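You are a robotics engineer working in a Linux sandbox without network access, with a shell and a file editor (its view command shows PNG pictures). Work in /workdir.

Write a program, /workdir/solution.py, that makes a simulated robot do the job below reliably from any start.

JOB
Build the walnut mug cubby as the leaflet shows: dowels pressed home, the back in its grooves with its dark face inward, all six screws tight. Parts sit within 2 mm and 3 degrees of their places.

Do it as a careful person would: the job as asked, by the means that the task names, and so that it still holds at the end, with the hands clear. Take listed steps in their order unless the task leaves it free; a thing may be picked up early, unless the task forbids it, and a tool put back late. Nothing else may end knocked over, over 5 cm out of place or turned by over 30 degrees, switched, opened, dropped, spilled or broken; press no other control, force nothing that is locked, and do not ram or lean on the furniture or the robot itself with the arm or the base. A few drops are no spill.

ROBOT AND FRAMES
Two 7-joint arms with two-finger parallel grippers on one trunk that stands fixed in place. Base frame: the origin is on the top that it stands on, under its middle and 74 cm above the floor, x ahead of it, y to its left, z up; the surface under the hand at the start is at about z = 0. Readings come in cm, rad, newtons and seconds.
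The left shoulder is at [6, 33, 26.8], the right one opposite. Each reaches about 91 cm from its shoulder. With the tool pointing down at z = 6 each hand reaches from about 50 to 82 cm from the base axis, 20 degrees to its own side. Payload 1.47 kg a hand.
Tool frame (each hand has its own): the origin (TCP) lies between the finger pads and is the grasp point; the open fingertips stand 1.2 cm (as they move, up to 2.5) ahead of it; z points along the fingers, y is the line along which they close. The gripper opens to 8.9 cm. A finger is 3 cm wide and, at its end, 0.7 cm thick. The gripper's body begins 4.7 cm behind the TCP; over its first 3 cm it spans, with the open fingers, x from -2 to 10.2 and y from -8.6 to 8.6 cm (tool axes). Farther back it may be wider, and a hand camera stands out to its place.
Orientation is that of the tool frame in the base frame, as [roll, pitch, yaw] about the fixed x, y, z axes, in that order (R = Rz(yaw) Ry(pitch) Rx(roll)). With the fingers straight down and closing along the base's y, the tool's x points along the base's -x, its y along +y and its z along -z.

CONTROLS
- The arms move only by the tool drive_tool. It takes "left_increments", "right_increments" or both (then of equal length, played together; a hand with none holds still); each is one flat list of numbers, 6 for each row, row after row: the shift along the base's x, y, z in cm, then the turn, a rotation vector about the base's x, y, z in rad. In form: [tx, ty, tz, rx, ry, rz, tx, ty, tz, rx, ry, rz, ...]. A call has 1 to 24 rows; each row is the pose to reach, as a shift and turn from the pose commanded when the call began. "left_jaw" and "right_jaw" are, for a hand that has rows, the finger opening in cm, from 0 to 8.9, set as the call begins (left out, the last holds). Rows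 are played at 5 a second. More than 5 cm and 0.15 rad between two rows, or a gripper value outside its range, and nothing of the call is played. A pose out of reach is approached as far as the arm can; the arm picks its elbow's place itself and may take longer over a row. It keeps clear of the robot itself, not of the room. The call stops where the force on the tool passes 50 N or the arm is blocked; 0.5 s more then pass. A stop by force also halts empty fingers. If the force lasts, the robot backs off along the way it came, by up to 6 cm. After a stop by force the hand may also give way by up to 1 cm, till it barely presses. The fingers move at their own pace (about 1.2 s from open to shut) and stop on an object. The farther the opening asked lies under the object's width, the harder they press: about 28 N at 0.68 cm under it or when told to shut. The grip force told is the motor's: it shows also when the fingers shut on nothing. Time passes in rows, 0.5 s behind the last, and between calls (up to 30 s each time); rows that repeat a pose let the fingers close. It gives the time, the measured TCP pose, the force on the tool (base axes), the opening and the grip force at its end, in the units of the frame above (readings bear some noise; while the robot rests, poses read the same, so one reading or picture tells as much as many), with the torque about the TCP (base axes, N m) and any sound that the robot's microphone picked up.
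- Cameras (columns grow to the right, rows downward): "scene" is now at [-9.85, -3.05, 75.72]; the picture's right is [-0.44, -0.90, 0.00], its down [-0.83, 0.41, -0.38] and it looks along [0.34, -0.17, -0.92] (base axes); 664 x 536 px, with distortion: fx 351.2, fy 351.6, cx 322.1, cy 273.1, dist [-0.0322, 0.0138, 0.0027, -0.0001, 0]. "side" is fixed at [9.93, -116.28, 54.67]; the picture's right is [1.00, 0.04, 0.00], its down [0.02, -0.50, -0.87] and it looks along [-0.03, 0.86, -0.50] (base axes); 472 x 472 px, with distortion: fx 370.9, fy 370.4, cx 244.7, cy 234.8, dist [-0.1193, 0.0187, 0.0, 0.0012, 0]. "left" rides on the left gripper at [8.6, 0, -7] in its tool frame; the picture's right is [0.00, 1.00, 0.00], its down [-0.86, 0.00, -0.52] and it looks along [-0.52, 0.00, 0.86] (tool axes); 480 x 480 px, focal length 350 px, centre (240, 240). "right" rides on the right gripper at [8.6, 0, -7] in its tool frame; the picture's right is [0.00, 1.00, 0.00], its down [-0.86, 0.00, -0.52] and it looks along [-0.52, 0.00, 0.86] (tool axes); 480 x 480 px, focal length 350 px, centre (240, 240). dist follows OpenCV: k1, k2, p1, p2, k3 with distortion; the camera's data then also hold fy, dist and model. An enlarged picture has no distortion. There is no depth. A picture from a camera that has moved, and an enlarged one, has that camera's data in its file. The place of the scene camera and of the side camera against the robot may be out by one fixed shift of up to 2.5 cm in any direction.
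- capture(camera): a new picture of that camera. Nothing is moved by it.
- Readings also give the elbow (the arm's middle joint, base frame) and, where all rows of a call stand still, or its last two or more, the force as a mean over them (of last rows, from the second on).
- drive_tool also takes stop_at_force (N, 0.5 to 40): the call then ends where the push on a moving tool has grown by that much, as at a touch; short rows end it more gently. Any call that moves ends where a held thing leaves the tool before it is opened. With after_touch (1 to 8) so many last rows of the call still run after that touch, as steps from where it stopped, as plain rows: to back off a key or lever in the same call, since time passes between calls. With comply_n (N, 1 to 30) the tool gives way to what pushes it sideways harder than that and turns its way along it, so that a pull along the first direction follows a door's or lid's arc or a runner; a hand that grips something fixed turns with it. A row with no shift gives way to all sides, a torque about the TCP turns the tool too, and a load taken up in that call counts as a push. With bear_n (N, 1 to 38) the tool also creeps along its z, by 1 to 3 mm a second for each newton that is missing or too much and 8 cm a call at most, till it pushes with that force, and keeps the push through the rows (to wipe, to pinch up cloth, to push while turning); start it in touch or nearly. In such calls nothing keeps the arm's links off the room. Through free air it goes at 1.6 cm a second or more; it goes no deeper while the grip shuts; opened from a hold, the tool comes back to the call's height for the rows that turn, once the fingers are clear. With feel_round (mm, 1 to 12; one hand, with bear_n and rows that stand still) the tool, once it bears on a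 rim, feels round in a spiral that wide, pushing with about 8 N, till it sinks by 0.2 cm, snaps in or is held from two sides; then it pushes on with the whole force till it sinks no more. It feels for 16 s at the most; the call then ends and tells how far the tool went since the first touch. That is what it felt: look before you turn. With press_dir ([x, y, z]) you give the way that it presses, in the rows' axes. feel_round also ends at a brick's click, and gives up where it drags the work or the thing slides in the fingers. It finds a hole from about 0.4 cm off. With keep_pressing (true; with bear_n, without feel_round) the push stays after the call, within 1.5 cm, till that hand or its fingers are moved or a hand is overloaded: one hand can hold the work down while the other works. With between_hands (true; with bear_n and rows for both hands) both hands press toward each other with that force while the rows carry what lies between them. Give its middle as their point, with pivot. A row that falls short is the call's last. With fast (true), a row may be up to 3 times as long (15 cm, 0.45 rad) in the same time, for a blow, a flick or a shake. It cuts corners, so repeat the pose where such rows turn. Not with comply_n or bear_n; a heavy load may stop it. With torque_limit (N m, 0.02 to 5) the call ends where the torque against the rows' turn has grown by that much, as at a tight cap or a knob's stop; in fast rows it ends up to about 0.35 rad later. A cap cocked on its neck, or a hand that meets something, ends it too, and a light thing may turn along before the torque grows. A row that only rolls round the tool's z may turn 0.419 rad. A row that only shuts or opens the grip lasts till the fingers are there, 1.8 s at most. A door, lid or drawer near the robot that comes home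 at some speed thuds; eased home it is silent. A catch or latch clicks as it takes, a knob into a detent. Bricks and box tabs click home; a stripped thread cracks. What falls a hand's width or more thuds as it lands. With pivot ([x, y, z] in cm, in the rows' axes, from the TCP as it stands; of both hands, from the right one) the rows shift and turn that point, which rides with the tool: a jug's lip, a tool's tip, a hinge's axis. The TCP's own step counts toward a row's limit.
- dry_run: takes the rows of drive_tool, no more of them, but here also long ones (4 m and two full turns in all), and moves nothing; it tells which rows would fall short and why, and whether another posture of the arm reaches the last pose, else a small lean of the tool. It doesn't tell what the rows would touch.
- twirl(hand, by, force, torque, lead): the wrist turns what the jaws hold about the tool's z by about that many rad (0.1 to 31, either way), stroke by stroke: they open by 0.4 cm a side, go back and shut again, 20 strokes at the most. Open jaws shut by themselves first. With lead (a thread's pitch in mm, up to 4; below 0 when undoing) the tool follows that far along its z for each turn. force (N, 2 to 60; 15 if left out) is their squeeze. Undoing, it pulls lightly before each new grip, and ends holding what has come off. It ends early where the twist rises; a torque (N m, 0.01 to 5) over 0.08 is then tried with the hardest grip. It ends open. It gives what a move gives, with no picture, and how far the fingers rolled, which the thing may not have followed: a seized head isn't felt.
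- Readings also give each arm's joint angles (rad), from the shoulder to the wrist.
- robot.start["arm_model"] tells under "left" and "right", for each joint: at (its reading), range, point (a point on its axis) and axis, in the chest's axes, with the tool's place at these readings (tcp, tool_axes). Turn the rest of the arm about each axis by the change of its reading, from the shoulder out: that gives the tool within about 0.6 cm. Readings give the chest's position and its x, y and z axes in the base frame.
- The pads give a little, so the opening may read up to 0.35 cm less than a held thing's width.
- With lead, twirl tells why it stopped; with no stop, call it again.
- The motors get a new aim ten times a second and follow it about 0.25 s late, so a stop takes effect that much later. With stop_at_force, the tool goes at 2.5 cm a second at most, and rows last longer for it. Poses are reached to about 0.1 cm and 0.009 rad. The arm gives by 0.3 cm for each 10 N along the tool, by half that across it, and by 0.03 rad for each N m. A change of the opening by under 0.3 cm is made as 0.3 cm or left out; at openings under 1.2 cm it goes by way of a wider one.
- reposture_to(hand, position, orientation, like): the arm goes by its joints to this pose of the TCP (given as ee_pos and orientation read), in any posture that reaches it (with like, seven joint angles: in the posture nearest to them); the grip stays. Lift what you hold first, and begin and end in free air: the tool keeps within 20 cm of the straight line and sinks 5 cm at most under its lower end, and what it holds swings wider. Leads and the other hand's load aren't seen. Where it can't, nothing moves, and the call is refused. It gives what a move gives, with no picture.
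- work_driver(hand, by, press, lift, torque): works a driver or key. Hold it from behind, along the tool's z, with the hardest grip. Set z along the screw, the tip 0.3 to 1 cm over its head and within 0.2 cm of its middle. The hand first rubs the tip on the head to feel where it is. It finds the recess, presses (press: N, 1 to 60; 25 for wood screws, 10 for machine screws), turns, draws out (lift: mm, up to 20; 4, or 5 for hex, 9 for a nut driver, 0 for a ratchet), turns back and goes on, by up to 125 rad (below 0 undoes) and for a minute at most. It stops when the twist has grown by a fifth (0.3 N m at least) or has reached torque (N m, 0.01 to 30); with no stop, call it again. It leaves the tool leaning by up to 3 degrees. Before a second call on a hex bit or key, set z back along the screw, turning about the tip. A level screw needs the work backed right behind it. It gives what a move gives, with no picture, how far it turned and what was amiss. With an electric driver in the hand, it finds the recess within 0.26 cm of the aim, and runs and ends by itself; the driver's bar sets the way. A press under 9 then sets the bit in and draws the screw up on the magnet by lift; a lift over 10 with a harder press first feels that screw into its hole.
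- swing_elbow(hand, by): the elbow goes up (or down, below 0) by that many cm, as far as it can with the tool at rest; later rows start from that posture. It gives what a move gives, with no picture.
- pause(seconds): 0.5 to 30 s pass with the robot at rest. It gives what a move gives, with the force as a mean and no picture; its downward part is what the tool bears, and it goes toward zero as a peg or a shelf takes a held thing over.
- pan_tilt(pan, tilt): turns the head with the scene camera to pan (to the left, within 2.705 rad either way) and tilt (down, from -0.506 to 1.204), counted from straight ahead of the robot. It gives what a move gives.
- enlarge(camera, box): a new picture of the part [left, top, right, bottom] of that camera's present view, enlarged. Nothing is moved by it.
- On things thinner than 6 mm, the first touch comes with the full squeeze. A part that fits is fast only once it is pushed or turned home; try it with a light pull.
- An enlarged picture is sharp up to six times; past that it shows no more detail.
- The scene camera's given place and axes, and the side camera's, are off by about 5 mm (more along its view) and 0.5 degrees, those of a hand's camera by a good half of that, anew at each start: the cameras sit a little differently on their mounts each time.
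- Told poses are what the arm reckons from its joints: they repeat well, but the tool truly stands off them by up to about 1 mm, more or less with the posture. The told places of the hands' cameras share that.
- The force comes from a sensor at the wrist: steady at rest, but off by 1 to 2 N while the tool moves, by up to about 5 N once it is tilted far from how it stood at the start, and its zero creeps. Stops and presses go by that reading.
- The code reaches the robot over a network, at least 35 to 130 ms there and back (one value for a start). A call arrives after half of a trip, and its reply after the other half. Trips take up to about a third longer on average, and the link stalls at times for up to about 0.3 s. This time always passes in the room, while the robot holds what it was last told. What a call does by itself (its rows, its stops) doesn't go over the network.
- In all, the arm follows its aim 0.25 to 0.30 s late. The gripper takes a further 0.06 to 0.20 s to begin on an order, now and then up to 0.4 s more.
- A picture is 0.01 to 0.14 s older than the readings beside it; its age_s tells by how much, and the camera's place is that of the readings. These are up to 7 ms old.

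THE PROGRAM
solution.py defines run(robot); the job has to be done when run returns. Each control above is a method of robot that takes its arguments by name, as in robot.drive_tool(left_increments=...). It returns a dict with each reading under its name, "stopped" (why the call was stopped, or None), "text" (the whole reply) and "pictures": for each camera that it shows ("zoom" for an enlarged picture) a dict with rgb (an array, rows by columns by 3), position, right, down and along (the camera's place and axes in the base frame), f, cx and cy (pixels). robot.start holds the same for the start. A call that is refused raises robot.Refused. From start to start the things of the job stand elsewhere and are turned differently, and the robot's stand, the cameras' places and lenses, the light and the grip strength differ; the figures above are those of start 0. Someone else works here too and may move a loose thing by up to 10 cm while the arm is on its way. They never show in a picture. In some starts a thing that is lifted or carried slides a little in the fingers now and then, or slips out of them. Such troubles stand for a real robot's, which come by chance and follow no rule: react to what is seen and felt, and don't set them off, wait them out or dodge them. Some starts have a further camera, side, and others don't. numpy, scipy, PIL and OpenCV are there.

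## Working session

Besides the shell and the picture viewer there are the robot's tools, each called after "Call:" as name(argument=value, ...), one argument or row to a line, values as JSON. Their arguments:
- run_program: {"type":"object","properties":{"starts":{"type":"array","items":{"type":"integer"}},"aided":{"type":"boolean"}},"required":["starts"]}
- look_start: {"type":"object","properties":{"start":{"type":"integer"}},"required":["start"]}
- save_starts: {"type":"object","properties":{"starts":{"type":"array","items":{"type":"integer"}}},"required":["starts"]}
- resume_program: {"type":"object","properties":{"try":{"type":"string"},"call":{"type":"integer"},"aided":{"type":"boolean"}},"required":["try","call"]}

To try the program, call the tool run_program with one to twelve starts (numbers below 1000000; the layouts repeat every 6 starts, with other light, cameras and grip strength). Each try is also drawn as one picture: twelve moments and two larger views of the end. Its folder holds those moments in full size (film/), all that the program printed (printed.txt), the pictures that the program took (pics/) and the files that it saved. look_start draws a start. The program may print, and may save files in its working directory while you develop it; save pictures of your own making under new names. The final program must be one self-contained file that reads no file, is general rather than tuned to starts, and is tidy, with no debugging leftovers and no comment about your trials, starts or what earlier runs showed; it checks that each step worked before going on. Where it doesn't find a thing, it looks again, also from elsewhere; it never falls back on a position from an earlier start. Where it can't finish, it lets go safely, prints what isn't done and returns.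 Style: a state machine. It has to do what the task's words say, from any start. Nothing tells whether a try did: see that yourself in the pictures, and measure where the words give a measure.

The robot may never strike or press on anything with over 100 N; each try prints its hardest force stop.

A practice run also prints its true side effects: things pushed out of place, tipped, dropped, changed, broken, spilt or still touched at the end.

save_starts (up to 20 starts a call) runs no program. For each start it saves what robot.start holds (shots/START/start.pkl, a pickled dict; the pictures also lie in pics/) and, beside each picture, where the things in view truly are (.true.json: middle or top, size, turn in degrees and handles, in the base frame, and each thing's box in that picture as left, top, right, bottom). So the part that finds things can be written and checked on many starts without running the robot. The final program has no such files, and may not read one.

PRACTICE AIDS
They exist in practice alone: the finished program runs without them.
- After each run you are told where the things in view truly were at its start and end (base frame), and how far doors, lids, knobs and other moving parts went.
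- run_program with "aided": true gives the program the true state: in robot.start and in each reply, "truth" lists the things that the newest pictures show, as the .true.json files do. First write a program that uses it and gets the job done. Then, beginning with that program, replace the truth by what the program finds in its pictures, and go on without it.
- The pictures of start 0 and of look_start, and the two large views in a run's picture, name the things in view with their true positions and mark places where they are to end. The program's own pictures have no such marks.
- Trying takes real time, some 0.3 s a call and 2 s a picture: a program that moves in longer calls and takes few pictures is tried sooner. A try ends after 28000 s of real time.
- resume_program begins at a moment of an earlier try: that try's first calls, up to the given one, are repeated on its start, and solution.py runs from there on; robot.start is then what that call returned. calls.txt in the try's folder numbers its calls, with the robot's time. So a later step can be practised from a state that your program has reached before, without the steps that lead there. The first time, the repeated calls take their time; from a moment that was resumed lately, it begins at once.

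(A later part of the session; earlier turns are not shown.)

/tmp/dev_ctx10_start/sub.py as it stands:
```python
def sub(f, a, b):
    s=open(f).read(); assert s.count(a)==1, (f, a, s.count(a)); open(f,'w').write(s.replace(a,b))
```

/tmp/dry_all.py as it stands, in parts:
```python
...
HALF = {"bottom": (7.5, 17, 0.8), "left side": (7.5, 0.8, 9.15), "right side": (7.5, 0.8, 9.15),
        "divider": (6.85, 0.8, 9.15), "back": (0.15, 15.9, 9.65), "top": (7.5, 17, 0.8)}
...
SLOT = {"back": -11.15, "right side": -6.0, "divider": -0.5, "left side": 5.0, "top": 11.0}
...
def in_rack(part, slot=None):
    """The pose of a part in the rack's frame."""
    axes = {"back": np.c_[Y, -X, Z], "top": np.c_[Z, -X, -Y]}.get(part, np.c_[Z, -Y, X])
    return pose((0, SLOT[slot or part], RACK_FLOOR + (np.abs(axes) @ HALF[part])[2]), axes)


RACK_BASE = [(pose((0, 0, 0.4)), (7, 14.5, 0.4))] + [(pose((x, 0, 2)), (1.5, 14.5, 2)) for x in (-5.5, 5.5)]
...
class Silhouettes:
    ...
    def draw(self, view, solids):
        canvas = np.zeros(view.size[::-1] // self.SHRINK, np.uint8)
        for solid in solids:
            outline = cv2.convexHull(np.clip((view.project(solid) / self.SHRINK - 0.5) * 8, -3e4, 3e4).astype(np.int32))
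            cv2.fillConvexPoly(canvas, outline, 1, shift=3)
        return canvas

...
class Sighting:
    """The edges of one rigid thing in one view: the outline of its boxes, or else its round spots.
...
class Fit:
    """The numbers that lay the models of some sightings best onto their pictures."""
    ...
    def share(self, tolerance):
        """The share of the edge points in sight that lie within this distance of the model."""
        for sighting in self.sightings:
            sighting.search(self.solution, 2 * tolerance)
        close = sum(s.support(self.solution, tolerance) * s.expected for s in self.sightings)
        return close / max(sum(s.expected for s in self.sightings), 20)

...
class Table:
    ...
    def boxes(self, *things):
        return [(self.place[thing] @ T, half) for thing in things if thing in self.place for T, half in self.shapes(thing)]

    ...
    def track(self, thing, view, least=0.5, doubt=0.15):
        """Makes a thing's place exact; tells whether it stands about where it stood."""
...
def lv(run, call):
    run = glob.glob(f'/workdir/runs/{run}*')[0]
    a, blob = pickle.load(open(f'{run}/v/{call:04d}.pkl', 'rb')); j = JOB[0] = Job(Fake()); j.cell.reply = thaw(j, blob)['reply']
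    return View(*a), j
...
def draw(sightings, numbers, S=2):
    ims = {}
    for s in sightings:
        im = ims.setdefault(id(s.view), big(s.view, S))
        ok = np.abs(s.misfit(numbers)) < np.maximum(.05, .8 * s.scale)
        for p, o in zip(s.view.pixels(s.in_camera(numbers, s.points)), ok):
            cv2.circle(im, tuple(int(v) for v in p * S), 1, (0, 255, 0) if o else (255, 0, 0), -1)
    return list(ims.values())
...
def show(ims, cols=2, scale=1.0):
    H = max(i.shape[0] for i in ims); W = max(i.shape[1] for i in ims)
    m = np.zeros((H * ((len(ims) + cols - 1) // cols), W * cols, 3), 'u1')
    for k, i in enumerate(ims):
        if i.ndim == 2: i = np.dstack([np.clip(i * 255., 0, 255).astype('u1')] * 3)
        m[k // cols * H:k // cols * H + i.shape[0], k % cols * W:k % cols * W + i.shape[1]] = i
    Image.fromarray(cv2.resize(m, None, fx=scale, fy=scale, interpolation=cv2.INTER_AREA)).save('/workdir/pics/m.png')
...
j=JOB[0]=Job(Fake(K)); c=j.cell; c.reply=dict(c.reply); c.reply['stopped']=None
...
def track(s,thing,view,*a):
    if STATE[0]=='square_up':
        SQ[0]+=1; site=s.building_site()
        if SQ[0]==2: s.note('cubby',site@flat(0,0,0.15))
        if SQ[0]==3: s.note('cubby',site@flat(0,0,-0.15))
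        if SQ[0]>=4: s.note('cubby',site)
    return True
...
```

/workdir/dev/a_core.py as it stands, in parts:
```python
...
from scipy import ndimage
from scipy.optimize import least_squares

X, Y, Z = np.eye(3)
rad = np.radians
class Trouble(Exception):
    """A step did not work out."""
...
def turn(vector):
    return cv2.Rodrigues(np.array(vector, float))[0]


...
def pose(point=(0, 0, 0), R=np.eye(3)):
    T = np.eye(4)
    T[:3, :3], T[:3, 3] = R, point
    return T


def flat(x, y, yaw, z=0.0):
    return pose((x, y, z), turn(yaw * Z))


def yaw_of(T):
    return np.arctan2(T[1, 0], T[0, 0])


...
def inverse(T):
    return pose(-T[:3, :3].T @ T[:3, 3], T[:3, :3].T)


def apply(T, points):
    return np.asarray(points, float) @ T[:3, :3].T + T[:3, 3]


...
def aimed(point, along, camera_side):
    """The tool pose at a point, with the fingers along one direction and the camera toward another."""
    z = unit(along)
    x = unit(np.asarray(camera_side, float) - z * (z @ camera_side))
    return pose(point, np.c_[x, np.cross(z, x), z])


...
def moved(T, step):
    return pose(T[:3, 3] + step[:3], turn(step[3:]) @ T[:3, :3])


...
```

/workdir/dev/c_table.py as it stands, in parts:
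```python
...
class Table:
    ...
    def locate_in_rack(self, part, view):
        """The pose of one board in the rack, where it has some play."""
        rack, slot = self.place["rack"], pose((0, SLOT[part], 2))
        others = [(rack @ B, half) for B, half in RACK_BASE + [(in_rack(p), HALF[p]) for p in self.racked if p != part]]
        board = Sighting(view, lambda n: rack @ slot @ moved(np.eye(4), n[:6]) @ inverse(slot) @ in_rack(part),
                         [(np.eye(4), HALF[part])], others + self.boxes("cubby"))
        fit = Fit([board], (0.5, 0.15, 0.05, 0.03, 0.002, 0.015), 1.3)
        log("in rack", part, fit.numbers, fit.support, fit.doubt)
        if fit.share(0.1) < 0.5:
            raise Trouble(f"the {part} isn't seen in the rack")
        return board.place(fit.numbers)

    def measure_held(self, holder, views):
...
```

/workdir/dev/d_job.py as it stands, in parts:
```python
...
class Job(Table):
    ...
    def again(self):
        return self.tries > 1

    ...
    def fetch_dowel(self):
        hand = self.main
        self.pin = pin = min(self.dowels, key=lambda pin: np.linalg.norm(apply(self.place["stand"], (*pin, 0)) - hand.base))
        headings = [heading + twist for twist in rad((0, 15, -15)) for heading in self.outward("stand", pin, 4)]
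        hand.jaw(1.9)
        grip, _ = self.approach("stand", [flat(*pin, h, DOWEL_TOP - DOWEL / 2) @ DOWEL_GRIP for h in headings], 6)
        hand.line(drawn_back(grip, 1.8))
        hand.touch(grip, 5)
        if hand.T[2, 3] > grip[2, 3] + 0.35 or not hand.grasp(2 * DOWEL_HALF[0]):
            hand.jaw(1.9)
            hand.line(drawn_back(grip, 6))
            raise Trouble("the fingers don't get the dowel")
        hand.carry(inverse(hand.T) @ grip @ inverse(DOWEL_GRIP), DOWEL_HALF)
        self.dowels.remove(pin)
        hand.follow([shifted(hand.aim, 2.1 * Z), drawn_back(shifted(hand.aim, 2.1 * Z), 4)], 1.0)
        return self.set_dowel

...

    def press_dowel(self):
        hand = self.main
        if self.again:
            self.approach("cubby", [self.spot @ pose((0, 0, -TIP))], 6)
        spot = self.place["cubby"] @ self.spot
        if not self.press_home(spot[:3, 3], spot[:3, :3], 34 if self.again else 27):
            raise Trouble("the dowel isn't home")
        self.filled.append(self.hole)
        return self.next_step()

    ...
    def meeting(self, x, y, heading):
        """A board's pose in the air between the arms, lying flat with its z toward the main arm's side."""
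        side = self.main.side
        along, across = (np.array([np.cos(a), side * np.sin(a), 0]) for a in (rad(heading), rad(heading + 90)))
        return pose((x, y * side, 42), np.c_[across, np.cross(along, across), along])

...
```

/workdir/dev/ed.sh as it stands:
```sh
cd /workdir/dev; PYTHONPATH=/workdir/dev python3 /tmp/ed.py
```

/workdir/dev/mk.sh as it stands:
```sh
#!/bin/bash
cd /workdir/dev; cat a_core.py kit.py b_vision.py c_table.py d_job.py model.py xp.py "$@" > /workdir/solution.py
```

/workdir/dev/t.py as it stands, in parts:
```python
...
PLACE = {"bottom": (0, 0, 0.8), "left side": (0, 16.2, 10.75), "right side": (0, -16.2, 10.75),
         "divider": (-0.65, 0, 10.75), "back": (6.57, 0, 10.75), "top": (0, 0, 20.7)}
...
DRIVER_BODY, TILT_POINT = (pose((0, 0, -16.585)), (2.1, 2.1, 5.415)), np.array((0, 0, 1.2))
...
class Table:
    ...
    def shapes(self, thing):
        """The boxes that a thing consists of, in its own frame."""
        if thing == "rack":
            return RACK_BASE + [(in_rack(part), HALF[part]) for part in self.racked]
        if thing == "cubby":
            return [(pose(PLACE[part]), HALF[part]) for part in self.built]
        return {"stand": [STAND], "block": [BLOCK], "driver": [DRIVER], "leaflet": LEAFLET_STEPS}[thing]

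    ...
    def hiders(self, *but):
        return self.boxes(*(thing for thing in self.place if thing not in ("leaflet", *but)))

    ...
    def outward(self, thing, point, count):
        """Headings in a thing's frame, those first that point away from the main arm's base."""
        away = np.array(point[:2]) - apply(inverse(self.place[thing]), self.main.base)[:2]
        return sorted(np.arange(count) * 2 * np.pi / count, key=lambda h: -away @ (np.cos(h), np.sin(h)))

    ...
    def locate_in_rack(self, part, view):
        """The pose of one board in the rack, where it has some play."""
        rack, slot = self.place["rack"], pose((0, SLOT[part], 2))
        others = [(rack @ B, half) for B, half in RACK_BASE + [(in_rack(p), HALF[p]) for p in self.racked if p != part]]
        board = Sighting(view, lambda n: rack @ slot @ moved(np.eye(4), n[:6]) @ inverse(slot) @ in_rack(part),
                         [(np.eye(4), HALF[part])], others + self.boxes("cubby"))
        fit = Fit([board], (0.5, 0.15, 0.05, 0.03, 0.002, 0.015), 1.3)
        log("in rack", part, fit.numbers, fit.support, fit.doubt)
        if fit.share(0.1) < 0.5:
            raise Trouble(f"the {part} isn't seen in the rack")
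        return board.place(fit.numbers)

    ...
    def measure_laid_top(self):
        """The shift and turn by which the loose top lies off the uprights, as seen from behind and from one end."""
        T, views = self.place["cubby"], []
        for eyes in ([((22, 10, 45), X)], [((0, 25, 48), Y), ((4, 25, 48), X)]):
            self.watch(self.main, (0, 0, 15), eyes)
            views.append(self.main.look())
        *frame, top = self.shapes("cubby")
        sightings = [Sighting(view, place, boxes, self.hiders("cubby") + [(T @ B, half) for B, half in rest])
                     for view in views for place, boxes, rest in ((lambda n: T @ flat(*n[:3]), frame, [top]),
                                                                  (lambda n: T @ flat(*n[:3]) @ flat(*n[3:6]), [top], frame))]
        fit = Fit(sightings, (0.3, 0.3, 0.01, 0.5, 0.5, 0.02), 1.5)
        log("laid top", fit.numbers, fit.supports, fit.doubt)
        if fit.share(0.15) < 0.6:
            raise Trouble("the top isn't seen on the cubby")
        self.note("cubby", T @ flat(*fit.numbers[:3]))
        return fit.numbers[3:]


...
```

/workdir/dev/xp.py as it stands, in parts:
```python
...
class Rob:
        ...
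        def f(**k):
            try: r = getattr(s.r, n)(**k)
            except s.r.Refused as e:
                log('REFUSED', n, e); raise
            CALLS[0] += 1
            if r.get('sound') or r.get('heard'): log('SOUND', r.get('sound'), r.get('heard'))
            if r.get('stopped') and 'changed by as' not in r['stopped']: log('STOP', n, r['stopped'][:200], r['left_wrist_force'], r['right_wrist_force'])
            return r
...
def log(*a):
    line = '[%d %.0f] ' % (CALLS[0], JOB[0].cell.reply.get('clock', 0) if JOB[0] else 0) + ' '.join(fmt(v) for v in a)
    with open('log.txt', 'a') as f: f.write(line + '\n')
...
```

```bash
cd /workdir/dev; grep -E "in rack|TROUBLE|track rack" /workdir/runs/073_start59/log.txt | cut -c1-170; cat off.py | head -40; cat t.sh
```

```text
[319 506] TROUBLE lift_board what the left hand held has slipped out None
[323 510] track rack [-0.101 -0.017  0.039] share 0.929 [0.81] doubt [0.02  0.013 0.001]
[327 515] track rack [ 0.082 -0.001 -0.056] share 0.929 [0.736] doubt [0.012 0.011 0.001]
[327 515] in rack right side [-0.001  0.024 -0.002  0.003 -0.     0.006] 0.89 [0.035 0.058 0.039 0.005 0.002 0.003]
[333 526] TROUBLE lift_board what the left hand held has slipped out None
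[337 530] track rack [-0.077  0.001  0.084] share 0.928 [0.774] doubt [0.024 0.014 0.001]
[341 535] track rack [ 0.114 -0.014 -0.11 ] share 0.842 [0.606] doubt [0.012 0.011 0.001]
[341 535] in rack right side [ 0.065 -0.036  0.019  0.001  0.     0.002] 0.765 [0.034 0.078 0.04  0.007 0.002 0.003]
[347 547] TROUBLE lift_board what the left hand held has slipped out None
[351 551] track rack [-0.123 -0.001  0.151] share 0.709 [0.619] doubt [0.037 0.016 0.001]
[355 556] track rack [ 0.043 -0.043 -0.333] share 0.686 [0.446] doubt [0.015 0.014 0.001]
[355 556] in rack right side [ 0.483 -0.001 -0.011  0.001 -0.     0.006] 0.316 [0.106 0.141 0.049 0.01  0.002 0.006]
[355 556] TROUBLE fetch_board the right side isn't seen in the rack None
[358 560] track rack [0.009 0.081 0.244] share 0.745 [0.696] doubt [0.026 0.011 0.001]
[362 565] track rack [-0.002 -0.086 -0.235] share 0.67 [0.482] doubt [0.016 0.015 0.001]
[362 565] in rack right side [ 0.042 -0.005 -0.007  0.    -0.     0.007] 0.441 [0.156 0.138 0.05  0.01  0.002 0.005]
[368 578] TROUBLE lift_board what the left hand held has slipped out None
[372 582] track rack [-0.037  0.067  0.274] share 0.711 [0.656] doubt [0.034 0.016 0.001]
[376 587] track rack [ 0.055  0.019 -0.064] share 0.676 [0.491] doubt [0.015 0.015 0.001]
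[376 587] in rack right side [ 0.088  0.001 -0.007 -0.001 -0.     0.001] 0.287 [0.386 0.141 0.05  0.01  0.002 0.006]
[376 587] TROUBLE fetch_board the right side isn't seen in the rack None
[379 591] track rack [-0.006 -0.001  0.019] share 0.747 [0.676] doubt [0.027 0.012 0.001]
[383 595] track rack [ 0.001  0.01  -0.022] share 0.656 [0.487] doubt [0.015 0.015 0.001]
[383 595] in rack right side [ 0.064  0.    -0.007 -0.    -0.     0.   ] 0.294 [0.324 0.141 0.05  0.01  0.002 0.006]
[383 595] TROUBLE fetch_board the right side isn't seen in the rack None

import glob, sys
class Fake:
    class Refused(Exception): pass
    def __init__(s, n=1): s.start = pickle.load(open(f'/workdir/shots/{n}/start.pkl', 'rb'))
def log(*a): print(' '.join(fmt(v) for v in a))
def lv(run, call):
    run = glob.glob(f'/workdir/runs/{run}*')[0]
    a, blob = pickle.load(open(f'{run}/v/{call:04d}.pkl', 'rb')); j = JOB[0] = Job(Fake()); j.cell.reply = thaw(j, blob)['reply']
    return View(*a), j
def ls(run): return [int(f[-8:-4]) for f in sorted(glob.glob(glob.glob(f'/workdir/runs/{run}*')[0] + '/v/*.pkl'))]
def big(v, S=2): return cv2.resize(np.asarray(v.picture['rgb']), None, fx=S, fy=S, interpolation=cv2.INTER_CUBIC)
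def draw(sightings, numbers, S=2):
    ims = {}
    for s in sightings:
        im = ims.setdefault(id(s.view), big(s.view, S))
        ok = np.abs(s.misfit(numbers)) < np.maximum(.05, .8 * s.scale)
        for p, o in zip(s.view.pixels(s.in_camera(numbers, s.points)), ok):
            cv2.circle(im, tuple(int(v) for v in p * S), 1, (0, 255, 0) if o else (255, 0, 0), -1)
    return list(ims.values())
def wire(im, v, boxes, S=2, col=(0, 255, 255)):
    for T, half in boxes:
        P = v.project(corners(T, half)) * S
        for i in range(8):
            for b in (1, 2, 4):
                if not i & b: cv2.line(im, tuple(int(x * 8 - 4) for x in P[i]), tuple(int(x * 8 - 4) for x in P[i | b]), col, 1, cv2.LINE_AA, 3)
    return im
def show(ims, cols=2, scale=1.0):
    H = max(i.shape[0] for i in ims); W = max(i.shape[1] for i in ims)
    m = np.zeros((H * ((len(ims) + cols - 1) // cols), W * cols, 3), 'u1')
    for k, i in enumerate(ims):
        if i.ndim == 2: i = np.dstack([np.clip(i * 255., 0, 255).astype('u1')] * 3)
        m[k // cols * H:k // cols * H + i.shape[0], k % cols * W:k % cols * W + i.shape[1]] = i
    Image.fromarray(cv2.resize(m, None, fx=scale, fy=scale, interpolation=cv2.INTER_AREA)).save('/workdir/pics/m.png')
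LAY = {0: dict(rack=(27,12.8,8.4), block=(31,-70,0), stand=(5.6,-68.9,-29), leaflet=(50.6,-36.3,7)),
 1: dict(rack=(27.3,68.3,5), block=(31,-10,0), stand=(9.95,-5.6,-5), leaflet=(58.1,22.5,-9)),
 2: dict(rack=(20,67,10), block=(31,-15,0), stand=(10.4,-15.2,37), leaflet=(51.7,23.5,9)),
 3: dict(rack=(28.4,66.5,9), block=(31,-10,0), stand=(12.1,.2,23), leaflet=(48.5,24.2,9)),
 4: dict(rack=(22.5,65.6,8), block=(31,-10,0), stand=(11.2,-6,-14), leaflet=(57.5,38.6,-3)),
 5: dict(rack=(25.6,68.7,17), block=(31,-10,0), stand=(14.2,-10.1,8), leaflet=(54.7,22.4,-16))}
#!/bin/bash
cd /workdir/dev; cat a_core.py kit.py b_vision.py c_table.py d_job.py model.py xp.py off.py "${1:-t2.py}" > t.py; shift; python3 t.py "$@"
```

```bash
cd /workdir/dev; cat > t2.py <<'EOF'
import re
def shares(j, part, view, slides=(0,1.5,-1.5,3,-3)):
    rack = j.place["rack"]; out=[]
    others = [(rack @ B, half) for B, half in RACK_BASE + [(in_rack(p), HALF[p]) for p in j.racked if p != part]]
    for slide in slides:
        slot = pose((0, SLOT[part], 2))
        board = Sighting(view, lambda n: rack @ pose(slide*X) @ slot @ moved(np.eye(4), n[:6]) @ inverse(slot) @ in_rack(part), [(np.eye(4), HALF[part])], others + j.boxes("cubby"))
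        fit = Fit([board], (0.5, 0.15, 0.05, 0.03, 0.002, 0.015), 1.3)
        out.append('%5.2f:%.2f(%.2f)' % (slide+fit.numbers[0], fit.share(0.1), fit.doubt[0]))
    return ' '.join(out)
for run in ['073_start59','068_start51','068_start54','068_start56','068_start59','068_start61']:
    for l in open(f'/workdir/runs/{run}/log.txt'):
        if 'in rack' in l:
            call=int(l[1:].split()[0]); v,j=lv(run,call); log_=log; log=lambda *a:None
            j.track('rack',v); print(run,call,j.part.ljust(10),shares(j,j.part,v)); log=log_
EOF
./t.sh t2.py
```

```text
073_start59 327 right side -0.00:1.00(0.04)  1.50:0.63(0.50) -1.50:0.46(0.50)  3.00:0.65(0.50) -3.00:0.66(0.50)
073_start59 341 right side  0.07:0.87(0.03)  1.50:0.65(0.50) -1.50:0.43(0.50)  3.01:0.67(0.42) -3.00:0.66(0.50)
073_start59 355 right side  0.48:0.36(0.11)  1.61:1.00(0.03) -1.50:0.38(0.50)  3.00:0.83(0.50) -3.00:0.56(0.50)
073_start59 362 right side  0.04:0.51(0.16)  1.62:1.00(0.04) -1.46:0.52(0.40)  3.00:0.83(0.50) -3.00:0.53(0.50)
073_start59 376 right side  0.09:0.34(0.39)  1.51:1.00(0.03) -1.50:0.37(0.50)  3.00:0.83(0.50) -3.00:0.55(0.50)
073_start59 383 right side  0.06:0.31(0.32)  1.52:1.00(0.03) -1.50:0.37(0.50)  3.00:0.83(0.50) -3.28:0.56(0.13)
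068_start51 188 left side   0.04:0.93(0.02)  1.50:0.63(0.50) -1.50:0.48(0.50)  3.00:0.64(0.50) -3.00:0.67(0.50)
068_start51 353 right side  0.05:1.00(0.03)  1.50:0.63(0.50) -1.50:0.46(0.50)  3.00:0.60(0.50) -3.17:0.68(0.13)
068_start51 515 divider    -0.01:0.80(0.03)  1.50:0.62(0.50) -1.50:0.47(0.50)  3.00:0.62(0.50) -3.00:0.66(0.50)
068_start51 621 back       -0.04:0.98(0.14)  1.15:0.97(0.40) -1.03:0.97(0.41)  2.35:0.96(0.40) -2.32:0.92(0.43)
068_start51 686 top        -0.05:0.99(0.08)  1.50:0.90(0.50) -1.50:0.88(0.50)  3.00:0.90(0.50) -3.00:0.82(0.50)
068_start54 226 left side   0.05:0.96(0.05)  1.50:0.65(0.50) -1.50:0.49(0.50)  3.00:0.64(0.50) -2.99:0.79(0.08)
068_start54 385 right side  0.03:1.00(0.03)  1.50:0.63(0.50) -1.50:0.47(0.50)  3.00:0.62(0.50) -2.83:0.73(0.11)
068_start54 552 divider     0.03:1.00(0.03)  1.50:0.63(0.50) -1.50:0.48(0.50)  3.00:0.62(0.50) -3.00:0.66(0.50)
068_start54 645 back       -0.00:0.90(0.14)  1.51:0.89(0.50) -1.50:0.90(0.50)  3.01:0.90(0.50) -2.99:0.87(0.50)
068_start54 707 top        -0.03:1.00(0.09)  1.50:0.91(0.50) -1.50:0.87(0.50)  3.00:0.90(0.50) -3.00:0.82(0.50)
068_start56 192 left side   0.02:0.88(0.03)  1.50:0.65(0.50) -1.50:0.46(0.50)  3.00:0.65(0.50) -3.00:0.67(0.50)
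068_start56 356 right side  0.04:1.00(0.04)  1.50:0.63(0.50) -1.08:0.41(0.07)  3.00:0.63(0.50) -3.00:0.66(0.50)
068_start56 511 divider     0.01:0.99(0.02)  1.50:0.63(0.50) -0.96:0.41(0.07)  3.00:0.65(0.50) -3.00:0.66(0.50)
068_start56 611 back        0.03:0.91(0.14)  1.54:0.89(0.50) -1.47:0.87(0.50)  3.03:0.89(0.50) -2.97:0.84(0.50)
068_start56 691 top        -0.02:1.00(0.08)  1.50:0.91(0.50) -1.50:0.87(0.50)  3.00:0.89(0.50) -3.00:0.81(0.50)
068_start59 151 left side   0.02:0.73(0.02)  1.55:0.61(0.06) -1.50:0.47(0.50)  3.00:0.67(0.50) -2.52:0.80(0.08)
068_start59 313 right side  0.01:0.68(0.04)  1.50:0.65(0.50) -1.51:0.51(0.49)  3.00:0.65(0.50) -3.00:0.66(0.50)
068_start61 157 left side   0.02:0.84(0.04)  1.50:0.65(0.50) -1.50:0.47(0.50)  3.00:0.64(0.50) -3.19:0.76(0.09)
068_start61 311 right side  0.03:0.75(0.03)  1.50:0.62(0.50) -1.50:0.46(0.50)  3.00:0.62(0.50) -3.00:0.66(0.50)
068_start61 467 divider     0.04:0.71(0.04)  1.50:0.63(0.50) -1.50:0.47(0.50)  3.00:0.62(0.50) -3.00:0.66(0.50)
068_start61 568 back        0.01:0.82(0.14)  1.62:0.80(0.49) -1.38:0.80(0.49)  3.11:0.80(0.48) -2.90:0.70(0.50)
```

```bash
cd /workdir/dev; cat > /tmp/ed.py <<'EOF'
from sub import sub
sub("c_table.py", '''        board = Sighting(view, lambda n: rack @ slot @ moved(np.eye(4), n[:6]) @ inverse(slot) @ in_rack(part),
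                         [(np.eye(4), HALF[part])], others + self.boxes("cubby"))
        fit = Fit([board], (0.5, 0.15, 0.05, 0.03, 0.002, 0.015), 1.3)
        log("in rack", part, fit.numbers, fit.support, fit.doubt)
        if fit.share(0.1) < 0.5:
            raise Trouble(f"the {part} isn't seen in the rack")
        return board.place(fit.numbers)
''', '''        for slide in (0, 1.5, -1.5, 3, -3):
            board = Sighting(view, lambda n: rack @ slot @ moved(pose(slide * X), n[:6]) @ inverse(slot) @ in_rack(part),
                             [(np.eye(4), HALF[part])], others + self.boxes("cubby"))
            fit = Fit([board], (0.5, 0.15, 0.05, 0.03, 0.002, 0.015), 1.3)
            log("in rack", part, slide, fit.numbers, fit.support, fit.doubt)
            if fit.share(0.1) > 0.42 + fit.doubt[0]:
                return board.place(fit.numbers)
        raise Trouble(f"the {part} isn't seen in the rack")
''')
EOF
./ed.sh; cat >> t2.py <<'EOF'
EOF
python3 - <<'EOF'
s=open('/workdir/dev/t2.py').read()
s=s[:s.index("for run in")]+'''
res=[]
for d in sorted(glob.glob('/workdir/runs/06[678]*')):
    run=d.split('/')[-1]
    for l in open(f'{d}/log.txt'):
        if 'in rack' in l:
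            call=int(l[1:].split()[0]); v,j=lv(run,call); log=lambda *a:None
            j.track('rack',v); t=shares(j,j.part,v,(0,)); a,b=map(float,re.findall(r':(.*)\\((.*)\\)',t)[0]); res.append((round(a-b,2),run,call,j.part,t))
print(len(res)); [print(r) for r in sorted(res)[:8]]
'''
open('/workdir/dev/t2.py','w').write(s)
EOF
./t.sh t2.py
```

```text
172
(0.42, '068_start58', 589, 'back', ' 0.03:0.56(0.14)')
(0.47, '066_start37', 626, 'back', '-0.03:0.61(0.14)')
(0.55, '068_start52', 634, 'back', '-0.00:0.69(0.14)')
(0.58, '066_start33', 238, 'left side', ' 0.05:0.62(0.04)')
(0.61, '066_start29', 610, 'back', ' 0.04:0.75(0.14)')
(0.62, '066_start28', 660, 'back', '-0.00:0.76(0.14)')
(0.62, '066_start32', 195, 'left side', '-0.01:0.65(0.03)')
(0.62, '067_start43', 212, 'left side', ' 0.07:0.65(0.03)')
```

```bash
cd /workdir/dev; sed -i 's/if fit.share(0.1) > 0.42 + fit.doubt\[0\]:/if fit.share(0.1) > max(0.5, 0.37 + fit.doubt[0]):/' c_table.py; cat > t2.py <<'EOF'
ims=[]
for run,call in (('068_start58',589),('066_start37',626)):
    v,j=lv(run,call); j.track('rack',v); part='back'; rack=j.place['rack']; slot = pose((0, SLOT[part], 2))
    others = [(rack @ B, half) for B, half in RACK_BASE + [(in_rack(p), HALF[p]) for p in j.racked if p != part]]
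    board = Sighting(v, lambda n: rack @ slot @ moved(np.eye(4), n[:6]) @ inverse(slot) @ in_rack(part), [(np.eye(4), HALF[part])], others + j.boxes("cubby"))
    fit = Fit([board], (0.5, 0.15, 0.05, 0.03, 0.002, 0.015), 1.3); print(fit.numbers, fit.share(.1), board.expected)
    ims+=draw([board],fit.solution)
show(ims,2,0.7)
EOF
./t.sh t2.py; grep -A2 "in rack back" /workdir/runs/068_start58/log.txt /workdir/runs/066_start37/log.txt | cut -c1-220
```

```text
track rack [-0.037 -0.075 -0.126] share 0.882 [0.544] doubt [0.02  0.029 0.001]
[ 0.032  0.032 -0.    -0.004 -0.     0.001] 0.5583333333333333 120
track rack [-0.041  0.022 -0.065] share 0.815 [0.539] doubt [0.021 0.028 0.001]
[-0.029  0.037  0.    -0.005 -0.     0.   ] 0.6115702479338843 121
/workdir/runs/068_start58/log.txt:[589 1035] in rack back [ 0.032  0.032 -0.    -0.004 -0.     0.001] 0.533 [0.14  0.106 0.05  0.006 0.002 0.002]
/workdir/runs/068_start58/log.txt-[591 1040] at board [ 0.058  0.054 -0.029]
/workdir/runs/068_start58/log.txt-[592 1041] STATE lift_board back [3.5 0.  1.6] real 710
--
/workdir/runs/066_start37/log.txt:[626 1058] in rack back [-0.029  0.037  0.    -0.005 -0.     0.   ] 0.595 [0.139 0.096 0.05  0.006 0.002 0.002]
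/workdir/runs/066_start37/log.txt-[628 1063] at board [ 0.025  0.016 -0.07 ]
/workdir/runs/066_start37/log.txt-[629 1064] STATE lift_board back [3.5 0.  1.6] real 786
```

View /workdir/pics/m.png

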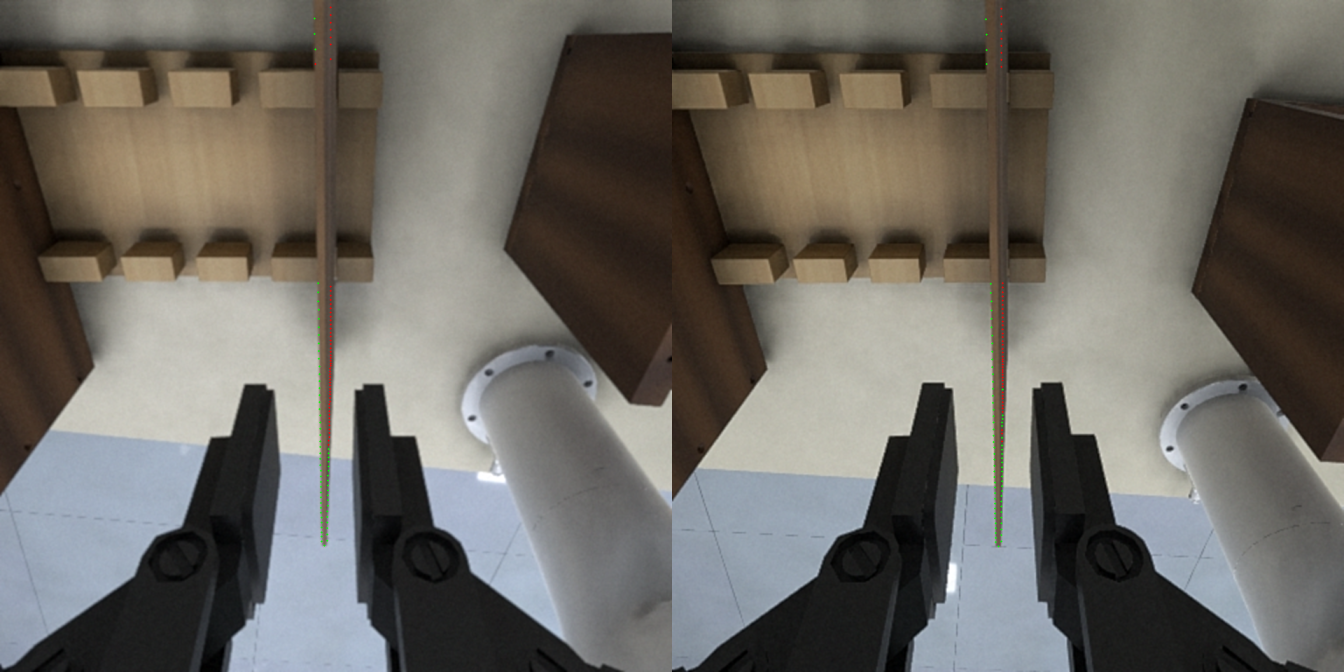

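```bash
cd /workdir/dev; cat > t2.py <<'EOF'
import re
def shares(j, part, view, slide):
    rack = j.place["rack"]; slot = pose((0, SLOT[part], 2))
    others = [(rack @ B, half) for B, half in RACK_BASE + [(in_rack(p), HALF[p]) for p in j.racked if p != part]]
    board = Sighting(view, lambda n: rack @ slot @ moved(pose(slide*X), n[:6]) @ inverse(slot) @ in_rack(part), [(np.eye(4), HALF[part])], others + j.boxes("cubby"))
    fit = Fit([board], (0.5, 0.15, 0.05, 0.03, 0.002, 0.015), 1.3)
    return round(fit.share(.2)-fit.doubt[0],2), round(fit.share(.2),2)
res=[]; log=lambda *a:None
for d in sorted(glob.glob('/workdir/runs/06[678]*'))+glob.glob('/workdir/runs/073*'):
    run=d.split('/')[-1]
    for l in open(f'{d}/log.txt'):
        if 'in rack' in l:
            call=int(l[1:].split()[0]); v,j=lv(run,call)
            j.track('rack',v); res.append((*map(float,shares(j,j.part,v,0)),run,call,j.part))
print(len(res)); [print(r) for r in sorted(res)[:10]]
EOF
./t.sh t2.py
```

```text
178
(-0.01, 0.38, '073_start59', 376, 'right side')
(0.07, 0.4, '073_start59', 383, 'right side')
(0.24, 0.4, '073_start59', 362, 'right side')
(0.34, 0.45, '073_start59', 355, 'right side')
(0.49, 0.62, '068_start58', 589, 'back')
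(0.53, 0.67, '066_start37', 626, 'back')
(0.6, 0.64, '066_start33', 238, 'left side')
(0.62, 0.65, '067_start43', 212, 'left side')
(0.65, 0.69, '066_start29', 500, 'divider')
(0.66, 0.7, '068_start57', 200, 'left side')
```

```bash
cd /workdir/dev; sed -i 's/if fit.share(0.1) > max(0.5, 0.37 + fit.doubt\[0\]):/if fit.share(0.2) > max(0.48, 0.33 + fit.doubt[0]):/' c_table.py; cat > strip.py <<'EOF'
# builds the final program: the sources without their log lines
import ast, sys, re
src = ''.join(open(f'/workdir/dev/{n}.py').read() for n in ('a_core', 'kit', 'b_vision', 'c_table', 'd_job'))
drop = set()
for n in ast.walk(ast.parse(src)):
    if isinstance(n, ast.Expr) and isinstance(n.value, ast.Call) and getattr(n.value.func, 'id', '') == 'log':
        drop |= set(range(n.lineno, n.end_lineno + 1))
out = ''.join(l for k, l in enumerate(src.splitlines(True), 1) if k not in drop)
out = re.sub(r'\n{4,}', '\n\n\n', out)
tree = ast.parse(out)
open(sys.argv[1] if len(sys.argv) > 1 else '/workdir/solution.py', 'w').write(out)
names = [n.id for n in ast.walk(tree) if isinstance(n, ast.Name) and isinstance(n.ctx, ast.Load)]
attrs = [n.attr for n in ast.walk(tree) if isinstance(n, ast.Attribute) and isinstance(n.ctx, ast.Load)]
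for n in ast.walk(tree):
    if isinstance(n, (ast.Import, ast.ImportFrom)):
        for a in n.names:
            if (a.asname or a.name) not in names: print('unused import', a.name)
    if isinstance(n, (ast.FunctionDef, ast.ClassDef)) and n.name not in names + attrs + ['run', '__init__']: print('unused def', n.name)
    if isinstance(n, ast.FunctionDef):
        loads = {m.id for m in ast.walk(n) if isinstance(m, ast.Name) and isinstance(m.ctx, ast.Load)}
        for m in ast.walk(n):
            if isinstance(m, ast.Name) and isinstance(m.ctx, ast.Store) and m.id not in loads and m.id != '_': print('unused local', n.name, m.id)
        for a in n.args.args:
            if a.arg not in loads and a.arg != 'self': print('unused arg', n.name, a.arg)
    if isinstance(n, ast.Attribute) and isinstance(n.ctx, ast.Store) and n.attr not in attrs: print('unused attr', n.attr)
for n in tree.body:
    for m in ast.walk(n) if isinstance(n, ast.Assign) else ():
        if isinstance(m, ast.Name) and isinstance(m.ctx, ast.Store) and m.id not in names: print('unused global', m.id)
lines = out.splitlines()
print(len(lines), 'lines;', sum(len(l) > 120 for l in lines), 'over 120')
for k, l in enumerate(lines, 1):
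    if len(l) > 120 and '-v' in sys.argv: print(k, len(l), l)
EOF
python3 strip.py /tmp/final.py -v
```

```text
unused import least_squares
unused local press_dowel hand
2059 lines; 24 over 120
194 122         balls = [(0, shoulder * (1, 1, f), 5.3) for f in (0.1, 0.35, 0.6, 0.8, 1.0)] + [(0, shoulder + 4.5 * inward, 5.3)]
196 130         balls += [(1, shoulder + a * inward + b * up, 5.3) for a, b in ((8.8, 0), (8.8, 6), (7.5, 11), (0, 12), (0, 18), (0, 24))]
644 123              "divider": aimed((6.3, 0, 1.5), -X, Z), "back": aimed((0, 0, 8.3), -Z, -Y), "top": aimed((6.2, 0, 0), -X, -Y)}
787 127                 sums += [cv2.mean(mask, shape)[0] * shape.sum(), shape.sum(), cv2.mean(mask, band)[0] * band.sum(), band.sum()]
935 122                 weight = 0.5 * np.concatenate([s.trust for s in sightings]) / (noise * (1 + (misfit / noise) ** 2) ** 0.7)
990 121             body = Sighting(close, lambda n: close.tool @ placed(start, n) @ np.diag((1, 1 + n[5], 1, 1)), [DRIVER_BODY],
1062 123         return [(self.place[thing] @ T, half) for thing in things if thing in self.place for T, half in self.shapes(thing)]
1120 121                 sides = [self.place[thing][:3, :3] @ turn(heading * Z) @ X for heading in self.outward(thing, (0, 0), 6)]
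1190 123             return np.hypot(T[0, 3] - 28.5, (T[1, 3] - 24 * side) / 1.5) + 2 * max(3.5 - gap, 0) + 2 * max(16.5 - reach, 0)
1192 123         sites = [flat(x, y * side, rad(32.5 - x) * side) for x in np.arange(26.5, 30, 0.5) for y in np.arange(20, 28, 0.5)]
1205 121             board = Sighting(view, lambda n: rack @ slot @ moved(pose(slide * X), n[:6]) @ inverse(slot) @ in_rack(part),
1216 123         for reach, slide, twist in [(2.0, 0.4, 0)] + [(3.5, 1.5, twist) for twist in (0, 0.2, -0.2, 0.4, -0.4, 0.6, -0.6)]:
1218 121             sightings = [Sighting(view, lambda n: tool @ moved(np.eye(4), n[:6]) @ B, [(np.eye(4), half)], self.hiders(),
1233 121         """The other hand's camera sees how a board lies in the holder's fingers; gives its pose in the cubby's frame."""
1262 126                                                                   (lambda n: T @ flat(*n[:3]) @ flat(*n[3:6]), [top], frame))]
1273 123     """The states of the job. Each does one step, checks it and gives the next state; after a Trouble it is tried again."""
1448 124         self.pin = pin = min(self.dowels, key=lambda pin: np.linalg.norm(apply(self.place["stand"], (*pin, 0)) - hand.base))
1466 131         rims = [flat(*hole[:2], heading, THICK + DOWEL / 2) @ inverse(hand.held[0]) for heading in self.outward("cubby", hole, 12)]
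1690 125         options = [(y, rad(heading) - side * yaw_of(self.place["cubby"])) for y in (-9.3, -11.5) for heading in (59, 56, 63)]
1693 134         meetings = [flat(x, y * side, side * (rad(heading) - options[best][1]), 44) for x, y, heading in ((38, 0, 110), (36, 8, 115))]
1737 132         for goal, twist in ((0.2, 0), (-0.35, 0), (0.3, 0.004), (-0.4, -0.004), (0.45, 0), (-0.5, 0.008), (0.5, -0.008), (-0.5, 0)):
1845 121         """Sees how the driver has slid or tilted in the fingers, and whether a screw hangs on it; gives a close view."""
1996 122         """Goes on with a thing that has slipped out over its old place or its new one; the next state checks it there."""
2048 128         print(f"Not done: {counts[0]} dowels, {counts[1]} screws, parts {[part for part in PLACE if part not in self.checked]}")
```

```bash
cd /workdir/dev; cat > /tmp/ed.py <<'EOF'
from sub import sub
sub("a_core.py", "from scipy.optimize import least_squares\n", "")
sub("a_core.py", '''        balls = [(0, shoulder * (1, 1, f), 5.3) for f in (0.1, 0.35, 0.6, 0.8, 1.0)] + [(0, shoulder + 4.5 * inward, 5.3)]
''', '''        balls = [(0, shoulder * (1, 1, f), 5.3) for f in (0.1, 0.35, 0.6, 0.8, 1.0)]
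        balls += [(0, shoulder + 4.5 * inward, 5.3)]
''')
sub("a_core.py", '''        balls += [(1, shoulder + a * inward + b * up, 5.3) for a, b in ((8.8, 0), (8.8, 6), (7.5, 11), (0, 12), (0, 18), (0, 24))]
''', '''        balls += [(1, shoulder + a * inward + b * up, 5.3)
                  for a, b in ((8.8, 0), (8.8, 6), (7.5, 11), (0, 12), (0, 18), (0, 24))]
''')
sub("kit.py", '''"back": aimed((0, 0, 8.3), -Z, -Y), "top": aimed((6.2, 0, 0), -X, -Y)}''', '''"back": aimed((0, 0, 8.3), -Z, -Y),
             "top": aimed((6.2, 0, 0), -X, -Y)}''')
sub("b_vision.py", '''                sums += [cv2.mean(mask, shape)[0] * shape.sum(), shape.sum(), cv2.mean(mask, band)[0] * band.sum(), band.sum()]
''', '''                sums += np.ravel([np.multiply((cv2.mean(mask, part)[0], 1), part.sum()) for part in (shape, band)])
''')
sub("b_vision.py", '''                weight = 0.5 * np.concatenate([s.trust for s in sightings]) / (noise * (1 + (misfit / noise) ** 2) ** 0.7)
''', '''                trust = np.concatenate([s.trust for s in sightings])
                weight = 0.5 * trust / (noise * (1 + (misfit / noise) ** 2) ** 0.7)
''')
sub("b_vision.py", '''np.diag((1, 1 + n[5], 1, 1)), [DRIVER_BODY],
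                            image=''', '''np.diag((1, 1 + n[5], 1, 1)),
                            [DRIVER_BODY], image=''')
sub("c_table.py", '''        return [(self.place[thing] @ T, half) for thing in things if thing in self.place for T, half in self.shapes(thing)]
''', '''        return [(self.place[thing] @ T, half) for thing in things if thing in self.place
                for T, half in self.shapes(thing)]
''')
sub("c_table.py", '''                sides = [self.place[thing][:3, :3] @ turn(heading * Z) @ X for heading in self.outward(thing, (0, 0), 6)]
''', '''                sides = [(self.place[thing] @ flat(0, 0, heading))[:3, 0] for heading in self.outward(thing, (0, 0), 6)]
''')
sub("c_table.py", '''            return np.hypot(T[0, 3] - 28.5, (T[1, 3] - 24 * side) / 1.5) + 2 * max(3.5 - gap, 0) + 2 * max(16.5 - reach, 0)

        sites = [flat(x, y * side, rad(32.5 - x) * side) for x in np.arange(26.5, 30, 0.5) for y in np.arange(20, 28, 0.5)]
''', '''            off_best = np.hypot(T[0, 3] - 28.5, (T[1, 3] - 24 * side) / 1.5)
            return off_best + 2 * max(3.5 - gap, 0) + 2 * max(16.5 - reach, 0)

        sites = [flat(x, y * side, rad(32.5 - x) * side)
                 for x in np.arange(26.5, 30, 0.5) for y in np.arange(20, 28, 0.5)]
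''')
sub("c_table.py", '''        rack, slot = self.place["rack"], pose((0, SLOT[part], 2))
''', '''        rack, slot = self.place["rack"], pose((0, SLOT[part], 2))
        in_slot = inverse(slot) @ in_rack(part)
''')
sub("c_table.py", '''moved(pose(slide * X), n[:6]) @ inverse(slot) @ in_rack(part),''', '''moved(pose(slide * X), n[:6]) @ in_slot,''')
sub("c_table.py", '''        for reach, slide, twist in [(2.0, 0.4, 0)] + [(3.5, 1.5, twist) for twist in (0, 0.2, -0.2, 0.4, -0.4, 0.6, -0.6)]:
''', '''        wide_searches = [(3.5, 1.5, twist) for twist in (0, 0.2, -0.2, 0.4, -0.4, 0.6, -0.6)]
        for reach, slide, twist in [(2.0, 0.4, 0), *wide_searches]:
''')
sub("c_table.py", '''[(np.eye(4), half)], self.hiders(),
                                  image=view.unwooden''', '''[(np.eye(4), half)],
                                  self.hiders(), image=view.unwooden''')
sub("c_table.py", '''"""The other hand's camera sees how a board lies in the holder's fingers; gives its pose in the cubby's frame."""''',
    '''"""The other hand's camera sees how a board lies in the holder's fingers; gives its pose in the cubby."""''')
sub("c_table.py", '''        sightings = [Sighting(view, place, boxes, self.hiders("cubby") + [(T @ B, half) for B, half in rest])
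                     for view in views for place, boxes, rest in ((lambda n: T @ flat(*n[:3]), frame, [top]),
                                                                  (lambda n: T @ flat(*n[:3]) @ flat(*n[3:6]), [top], frame))]
''', '''        groups = ((lambda n: T @ flat(*n[:3]), frame, [top]),
                  (lambda n: T @ flat(*n[:3]) @ flat(*n[3:6]), [top], frame))
        sightings = [Sighting(view, place, boxes, self.hiders("cubby") + [(T @ B, half) for B, half in rest])
                     for view in views for place, boxes, rest in groups]
''')
sub("d_job.py", '''"""The states of the job. Each does one step, checks it and gives the next state; after a Trouble it is tried again."""''',
    '''"""The job's states. Each does one step, checks it and gives the next one; after a Trouble it is tried again."""''')
sub("d_job.py", '''        hand = self.main
        self.pin = pin = min(self.dowels, key=lambda pin: np.linalg.norm(apply(self.place["stand"], (*pin, 0)) - hand.base))
''', '''        hand, stand = self.main, self.place["stand"]
        self.pin = pin = min(self.dowels, key=lambda pin: np.linalg.norm(apply(stand, (*pin, 0)) - hand.base))
''')
sub("d_job.py", ''' @ inverse(hand.held[0]) for heading in self.outward("cubby", hole, 12)]
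''', ''' @ inverse(hand.held[0])
                for heading in self.outward("cubby", hole, 12)]
''')
sub("d_job.py", '''    def press_dowel(self):
        hand = self.main
''', '''    def press_dowel(self):
''')
sub("d_job.py", '''        side = self.main.side
        options = [(y, rad(heading) - side * yaw_of(self.place["cubby"])) for y in (-9.3, -11.5) for heading in (59, 56, 63)]
''', '''        side, yaw = self.main.side, yaw_of(self.place["cubby"])
        options = [(y, rad(heading) - side * yaw) for y in (-9.3, -11.5) for heading in (59, 56, 63)]
''')
sub("d_job.py", ''' - options[best][1]), 44) for x, y, heading in''', ''' - options[best][1]), 44)
                    for x, y, heading in''')
sub("d_job.py", '''(0.45, 0), (-0.5, 0.008), (0.5, -0.008), (-0.5, 0)):''', '''(0.45, 0), (-0.5, 0.008),
                            (0.5, -0.008), (-0.5, 0)):''')
sub("d_job.py", '''"""Sees how the driver has slid or tilted in the fingers, and whether a screw hangs on it; gives a close view."""''',
    '''"""Sees how the driver lies in the fingers, and whether a screw hangs on it; gives a close view."""''')
sub("d_job.py", '''"""Goes on with a thing that has slipped out over its old place or its new one; the next state checks it there."""''',
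    '''"""Goes on with a thing that slipped out over its old place or its new one; the next state checks it there."""''')
sub("d_job.py", '''        print(f"Not done: {counts[0]} dowels, {counts[1]} screws, parts {[part for part in PLACE if part not in self.checked]}")
''', '''        parts = ", ".join(part for part in PLACE if part not in self.checked) or "none"
        print(f"Not done: {counts[0]} dowels and {counts[1]} screws; boards not in place: {parts}.")
''')
EOF
./ed.sh; python3 strip.py /tmp/final.py -v; grep -n "least_squares" *.py | grep -v "^t.py" | head
```

```text
2071 lines; 0 over 120
```

```bash
cd /workdir/runs; for d in 06[5678]*; do awk -v d=$d '/STATE square_up/{f=1} /STATE/{st=$4} f&&/search/{print d, st, $0}' $d/log.txt | cut -c1-140; done | head -40; echo; python3 - <<'EOF'
import re,glob,numpy as np
for f in sorted(glob.glob('/workdir/runs/06[678]*/log.txt')):
    st='';out=[]
    for l in open(f):
        w=l.split()
        if len(w)>3 and w[2]=='STATE': st=w[3]
        if len(w)>3 and w[2]=='track' and st not in('square_up',):
            v=[float(x) for x in re.findall(r'\[([^\]]*)\]',l)[1].split()]
            if np.hypot(*v[:2])>0.9: out.append('%s %s %.1f %.1f %.0f'%(st,w[3],*v))
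    if out: print(f.split('/')[3],' | '.join(out))
EOF
```

```text
065_start19 square_up [63 99] search cubby (30.54 32.07 0.00 | 10.79) 0.916
065_start19 square_up [76 121] search cubby (28.96 24.20 0.00 | 7.71) 0.916
065_start20 square_up [62 101] search cubby (28.25 23.66 0.00 | 23.83) 0.924
065_start20 square_up [81 128] search cubby (30.98 24.16 0.00 | 16.12) 0.921
065_start20 square_up [107 169] search cubby (28.31 23.63 0.00 | 8.41) 0.92
065_start21 square_up [55 96] search cubby (26.43 26.06 0.00 | -0.77) 0.92
065_start22 square_up [58 97] search cubby (28.47 24.19 0.00 | 2.31) 0.92
065_start23 square_up [62 101] search cubby (28.19 23.68 0.00 | 1.54) 0.933
065_start24 square_up [67 111] search cubby (26.42 -26.23 0.00 | 0.77) 0.933
065_start25 square_up [61 94] search cubby (31.70 15.87 0.00 | -1.48) 0.854
065_start25 square_up [72 115] search cubby (29.35 22.41 0.00 | -0.77) 0.916
065_start26 square_up [58 94] search cubby (28.16 23.49 0.00 | 20.04) 0.908
065_start26 square_up [76 119] search cubby (30.49 24.53 0.00 | 13.88) 0.903
065_start26 square_up [88 139] search cubby (28.67 23.51 0.00 | 7.71) 0.903
066_start27 square_up [57 93] search cubby (26.61 26.14 0.00 | -0.06) 0.917
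066_start28 square_up [56 90] search cubby (28.78 23.89 0.00 | 0.77) 0.917
066_start29 square_up [64 98] search cubby (27.97 23.83 0.00 | 4.63) 0.909
066_start30 square_up [64 106] search cubby (28.72 -30.55 0.00 | -0.77) 0.924
066_start30 square_up [77 128] search cubby (27.92 -23.60 0.00 | 0.77) 0.928
066_start31 square_up [62 98] search cubby (28.44 23.98 0.00 | 1.54) 0.938
066_start32 square_up [60 91] search cubby (28.20 23.48 0.00 | 20.04) 0.933
066_start32 square_up [78 116] search cubby (30.31 24.35 0.00 | 13.88) 0.933
066_start32 square_up [89 135] search cubby (28.33 23.90 0.00 | 8.48) 0.929
066_start33 square_up [55 95] search cubby (26.64 25.91 0.00 | -3.08) 0.925
066_start34 square_up [56 88] search cubby (33.87 24.98 0.00 | 10.73) 0.924
066_start34 square_up [67 107] search cubby (29.80 24.05 0.00 | 0.77) 0.925
066_start35 square_up [64 102] search cubby (28.45 23.63 0.00 | 4.63) 0.934
066_start36 square_up [63 101] search cubby (26.68 -25.02 0.00 | 1.54) 0.933
066_start36 square_up [80 124] search cubby (28.31 -23.55 0.00 | -0.84) 0.939
066_start37 square_up [59 94] search cubby (28.40 24.25 0.00 | -3.08) 0.921
066_start38 square_up [62 101] search cubby (28.39 23.53 0.00 | 23.06) 0.948
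066_start38 square_up [80 128] search cubby (30.48 24.52 0.00 | 16.19) 0.944
067_start39 square_up [52 86] search cubby (27.83 23.61 0.00 | -6.17) 0.935
067_start40 square_up [58 92] search cubby (28.58 24.01 0.00 | -0.71) 0.93
067_start40 square_up [83 130] search cubby (36.73 22.87 0.00 | 9.19) 0.928
067_start40 square_up [94 150] search cubby (30.57 23.62 0.00 | -8.48) 0.926
067_start40 square_up [106 170] search cubby (27.98 23.82 0.00 | -0.71) 0.928
067_start41 square_up [66 98] search cubby (27.93 23.93 0.00 | 8.48) 0.936
067_start42 square_up [56 99] search cubby (26.61 -26.63 0.00 | 3.85) 0.908
067_start42 square_up [105 175] search cubby (25.19 -20.56 0.00 | -3.85) 0.91

066_start28 fetch_board rack -0.9 0.0 1
066_start29 fetch_screw stand 0.6 0.8 -1
066_start38 set_upright cubby -1.2 0.1 4
068_start56 fetch_board rack -1.1 0.1 -0
```

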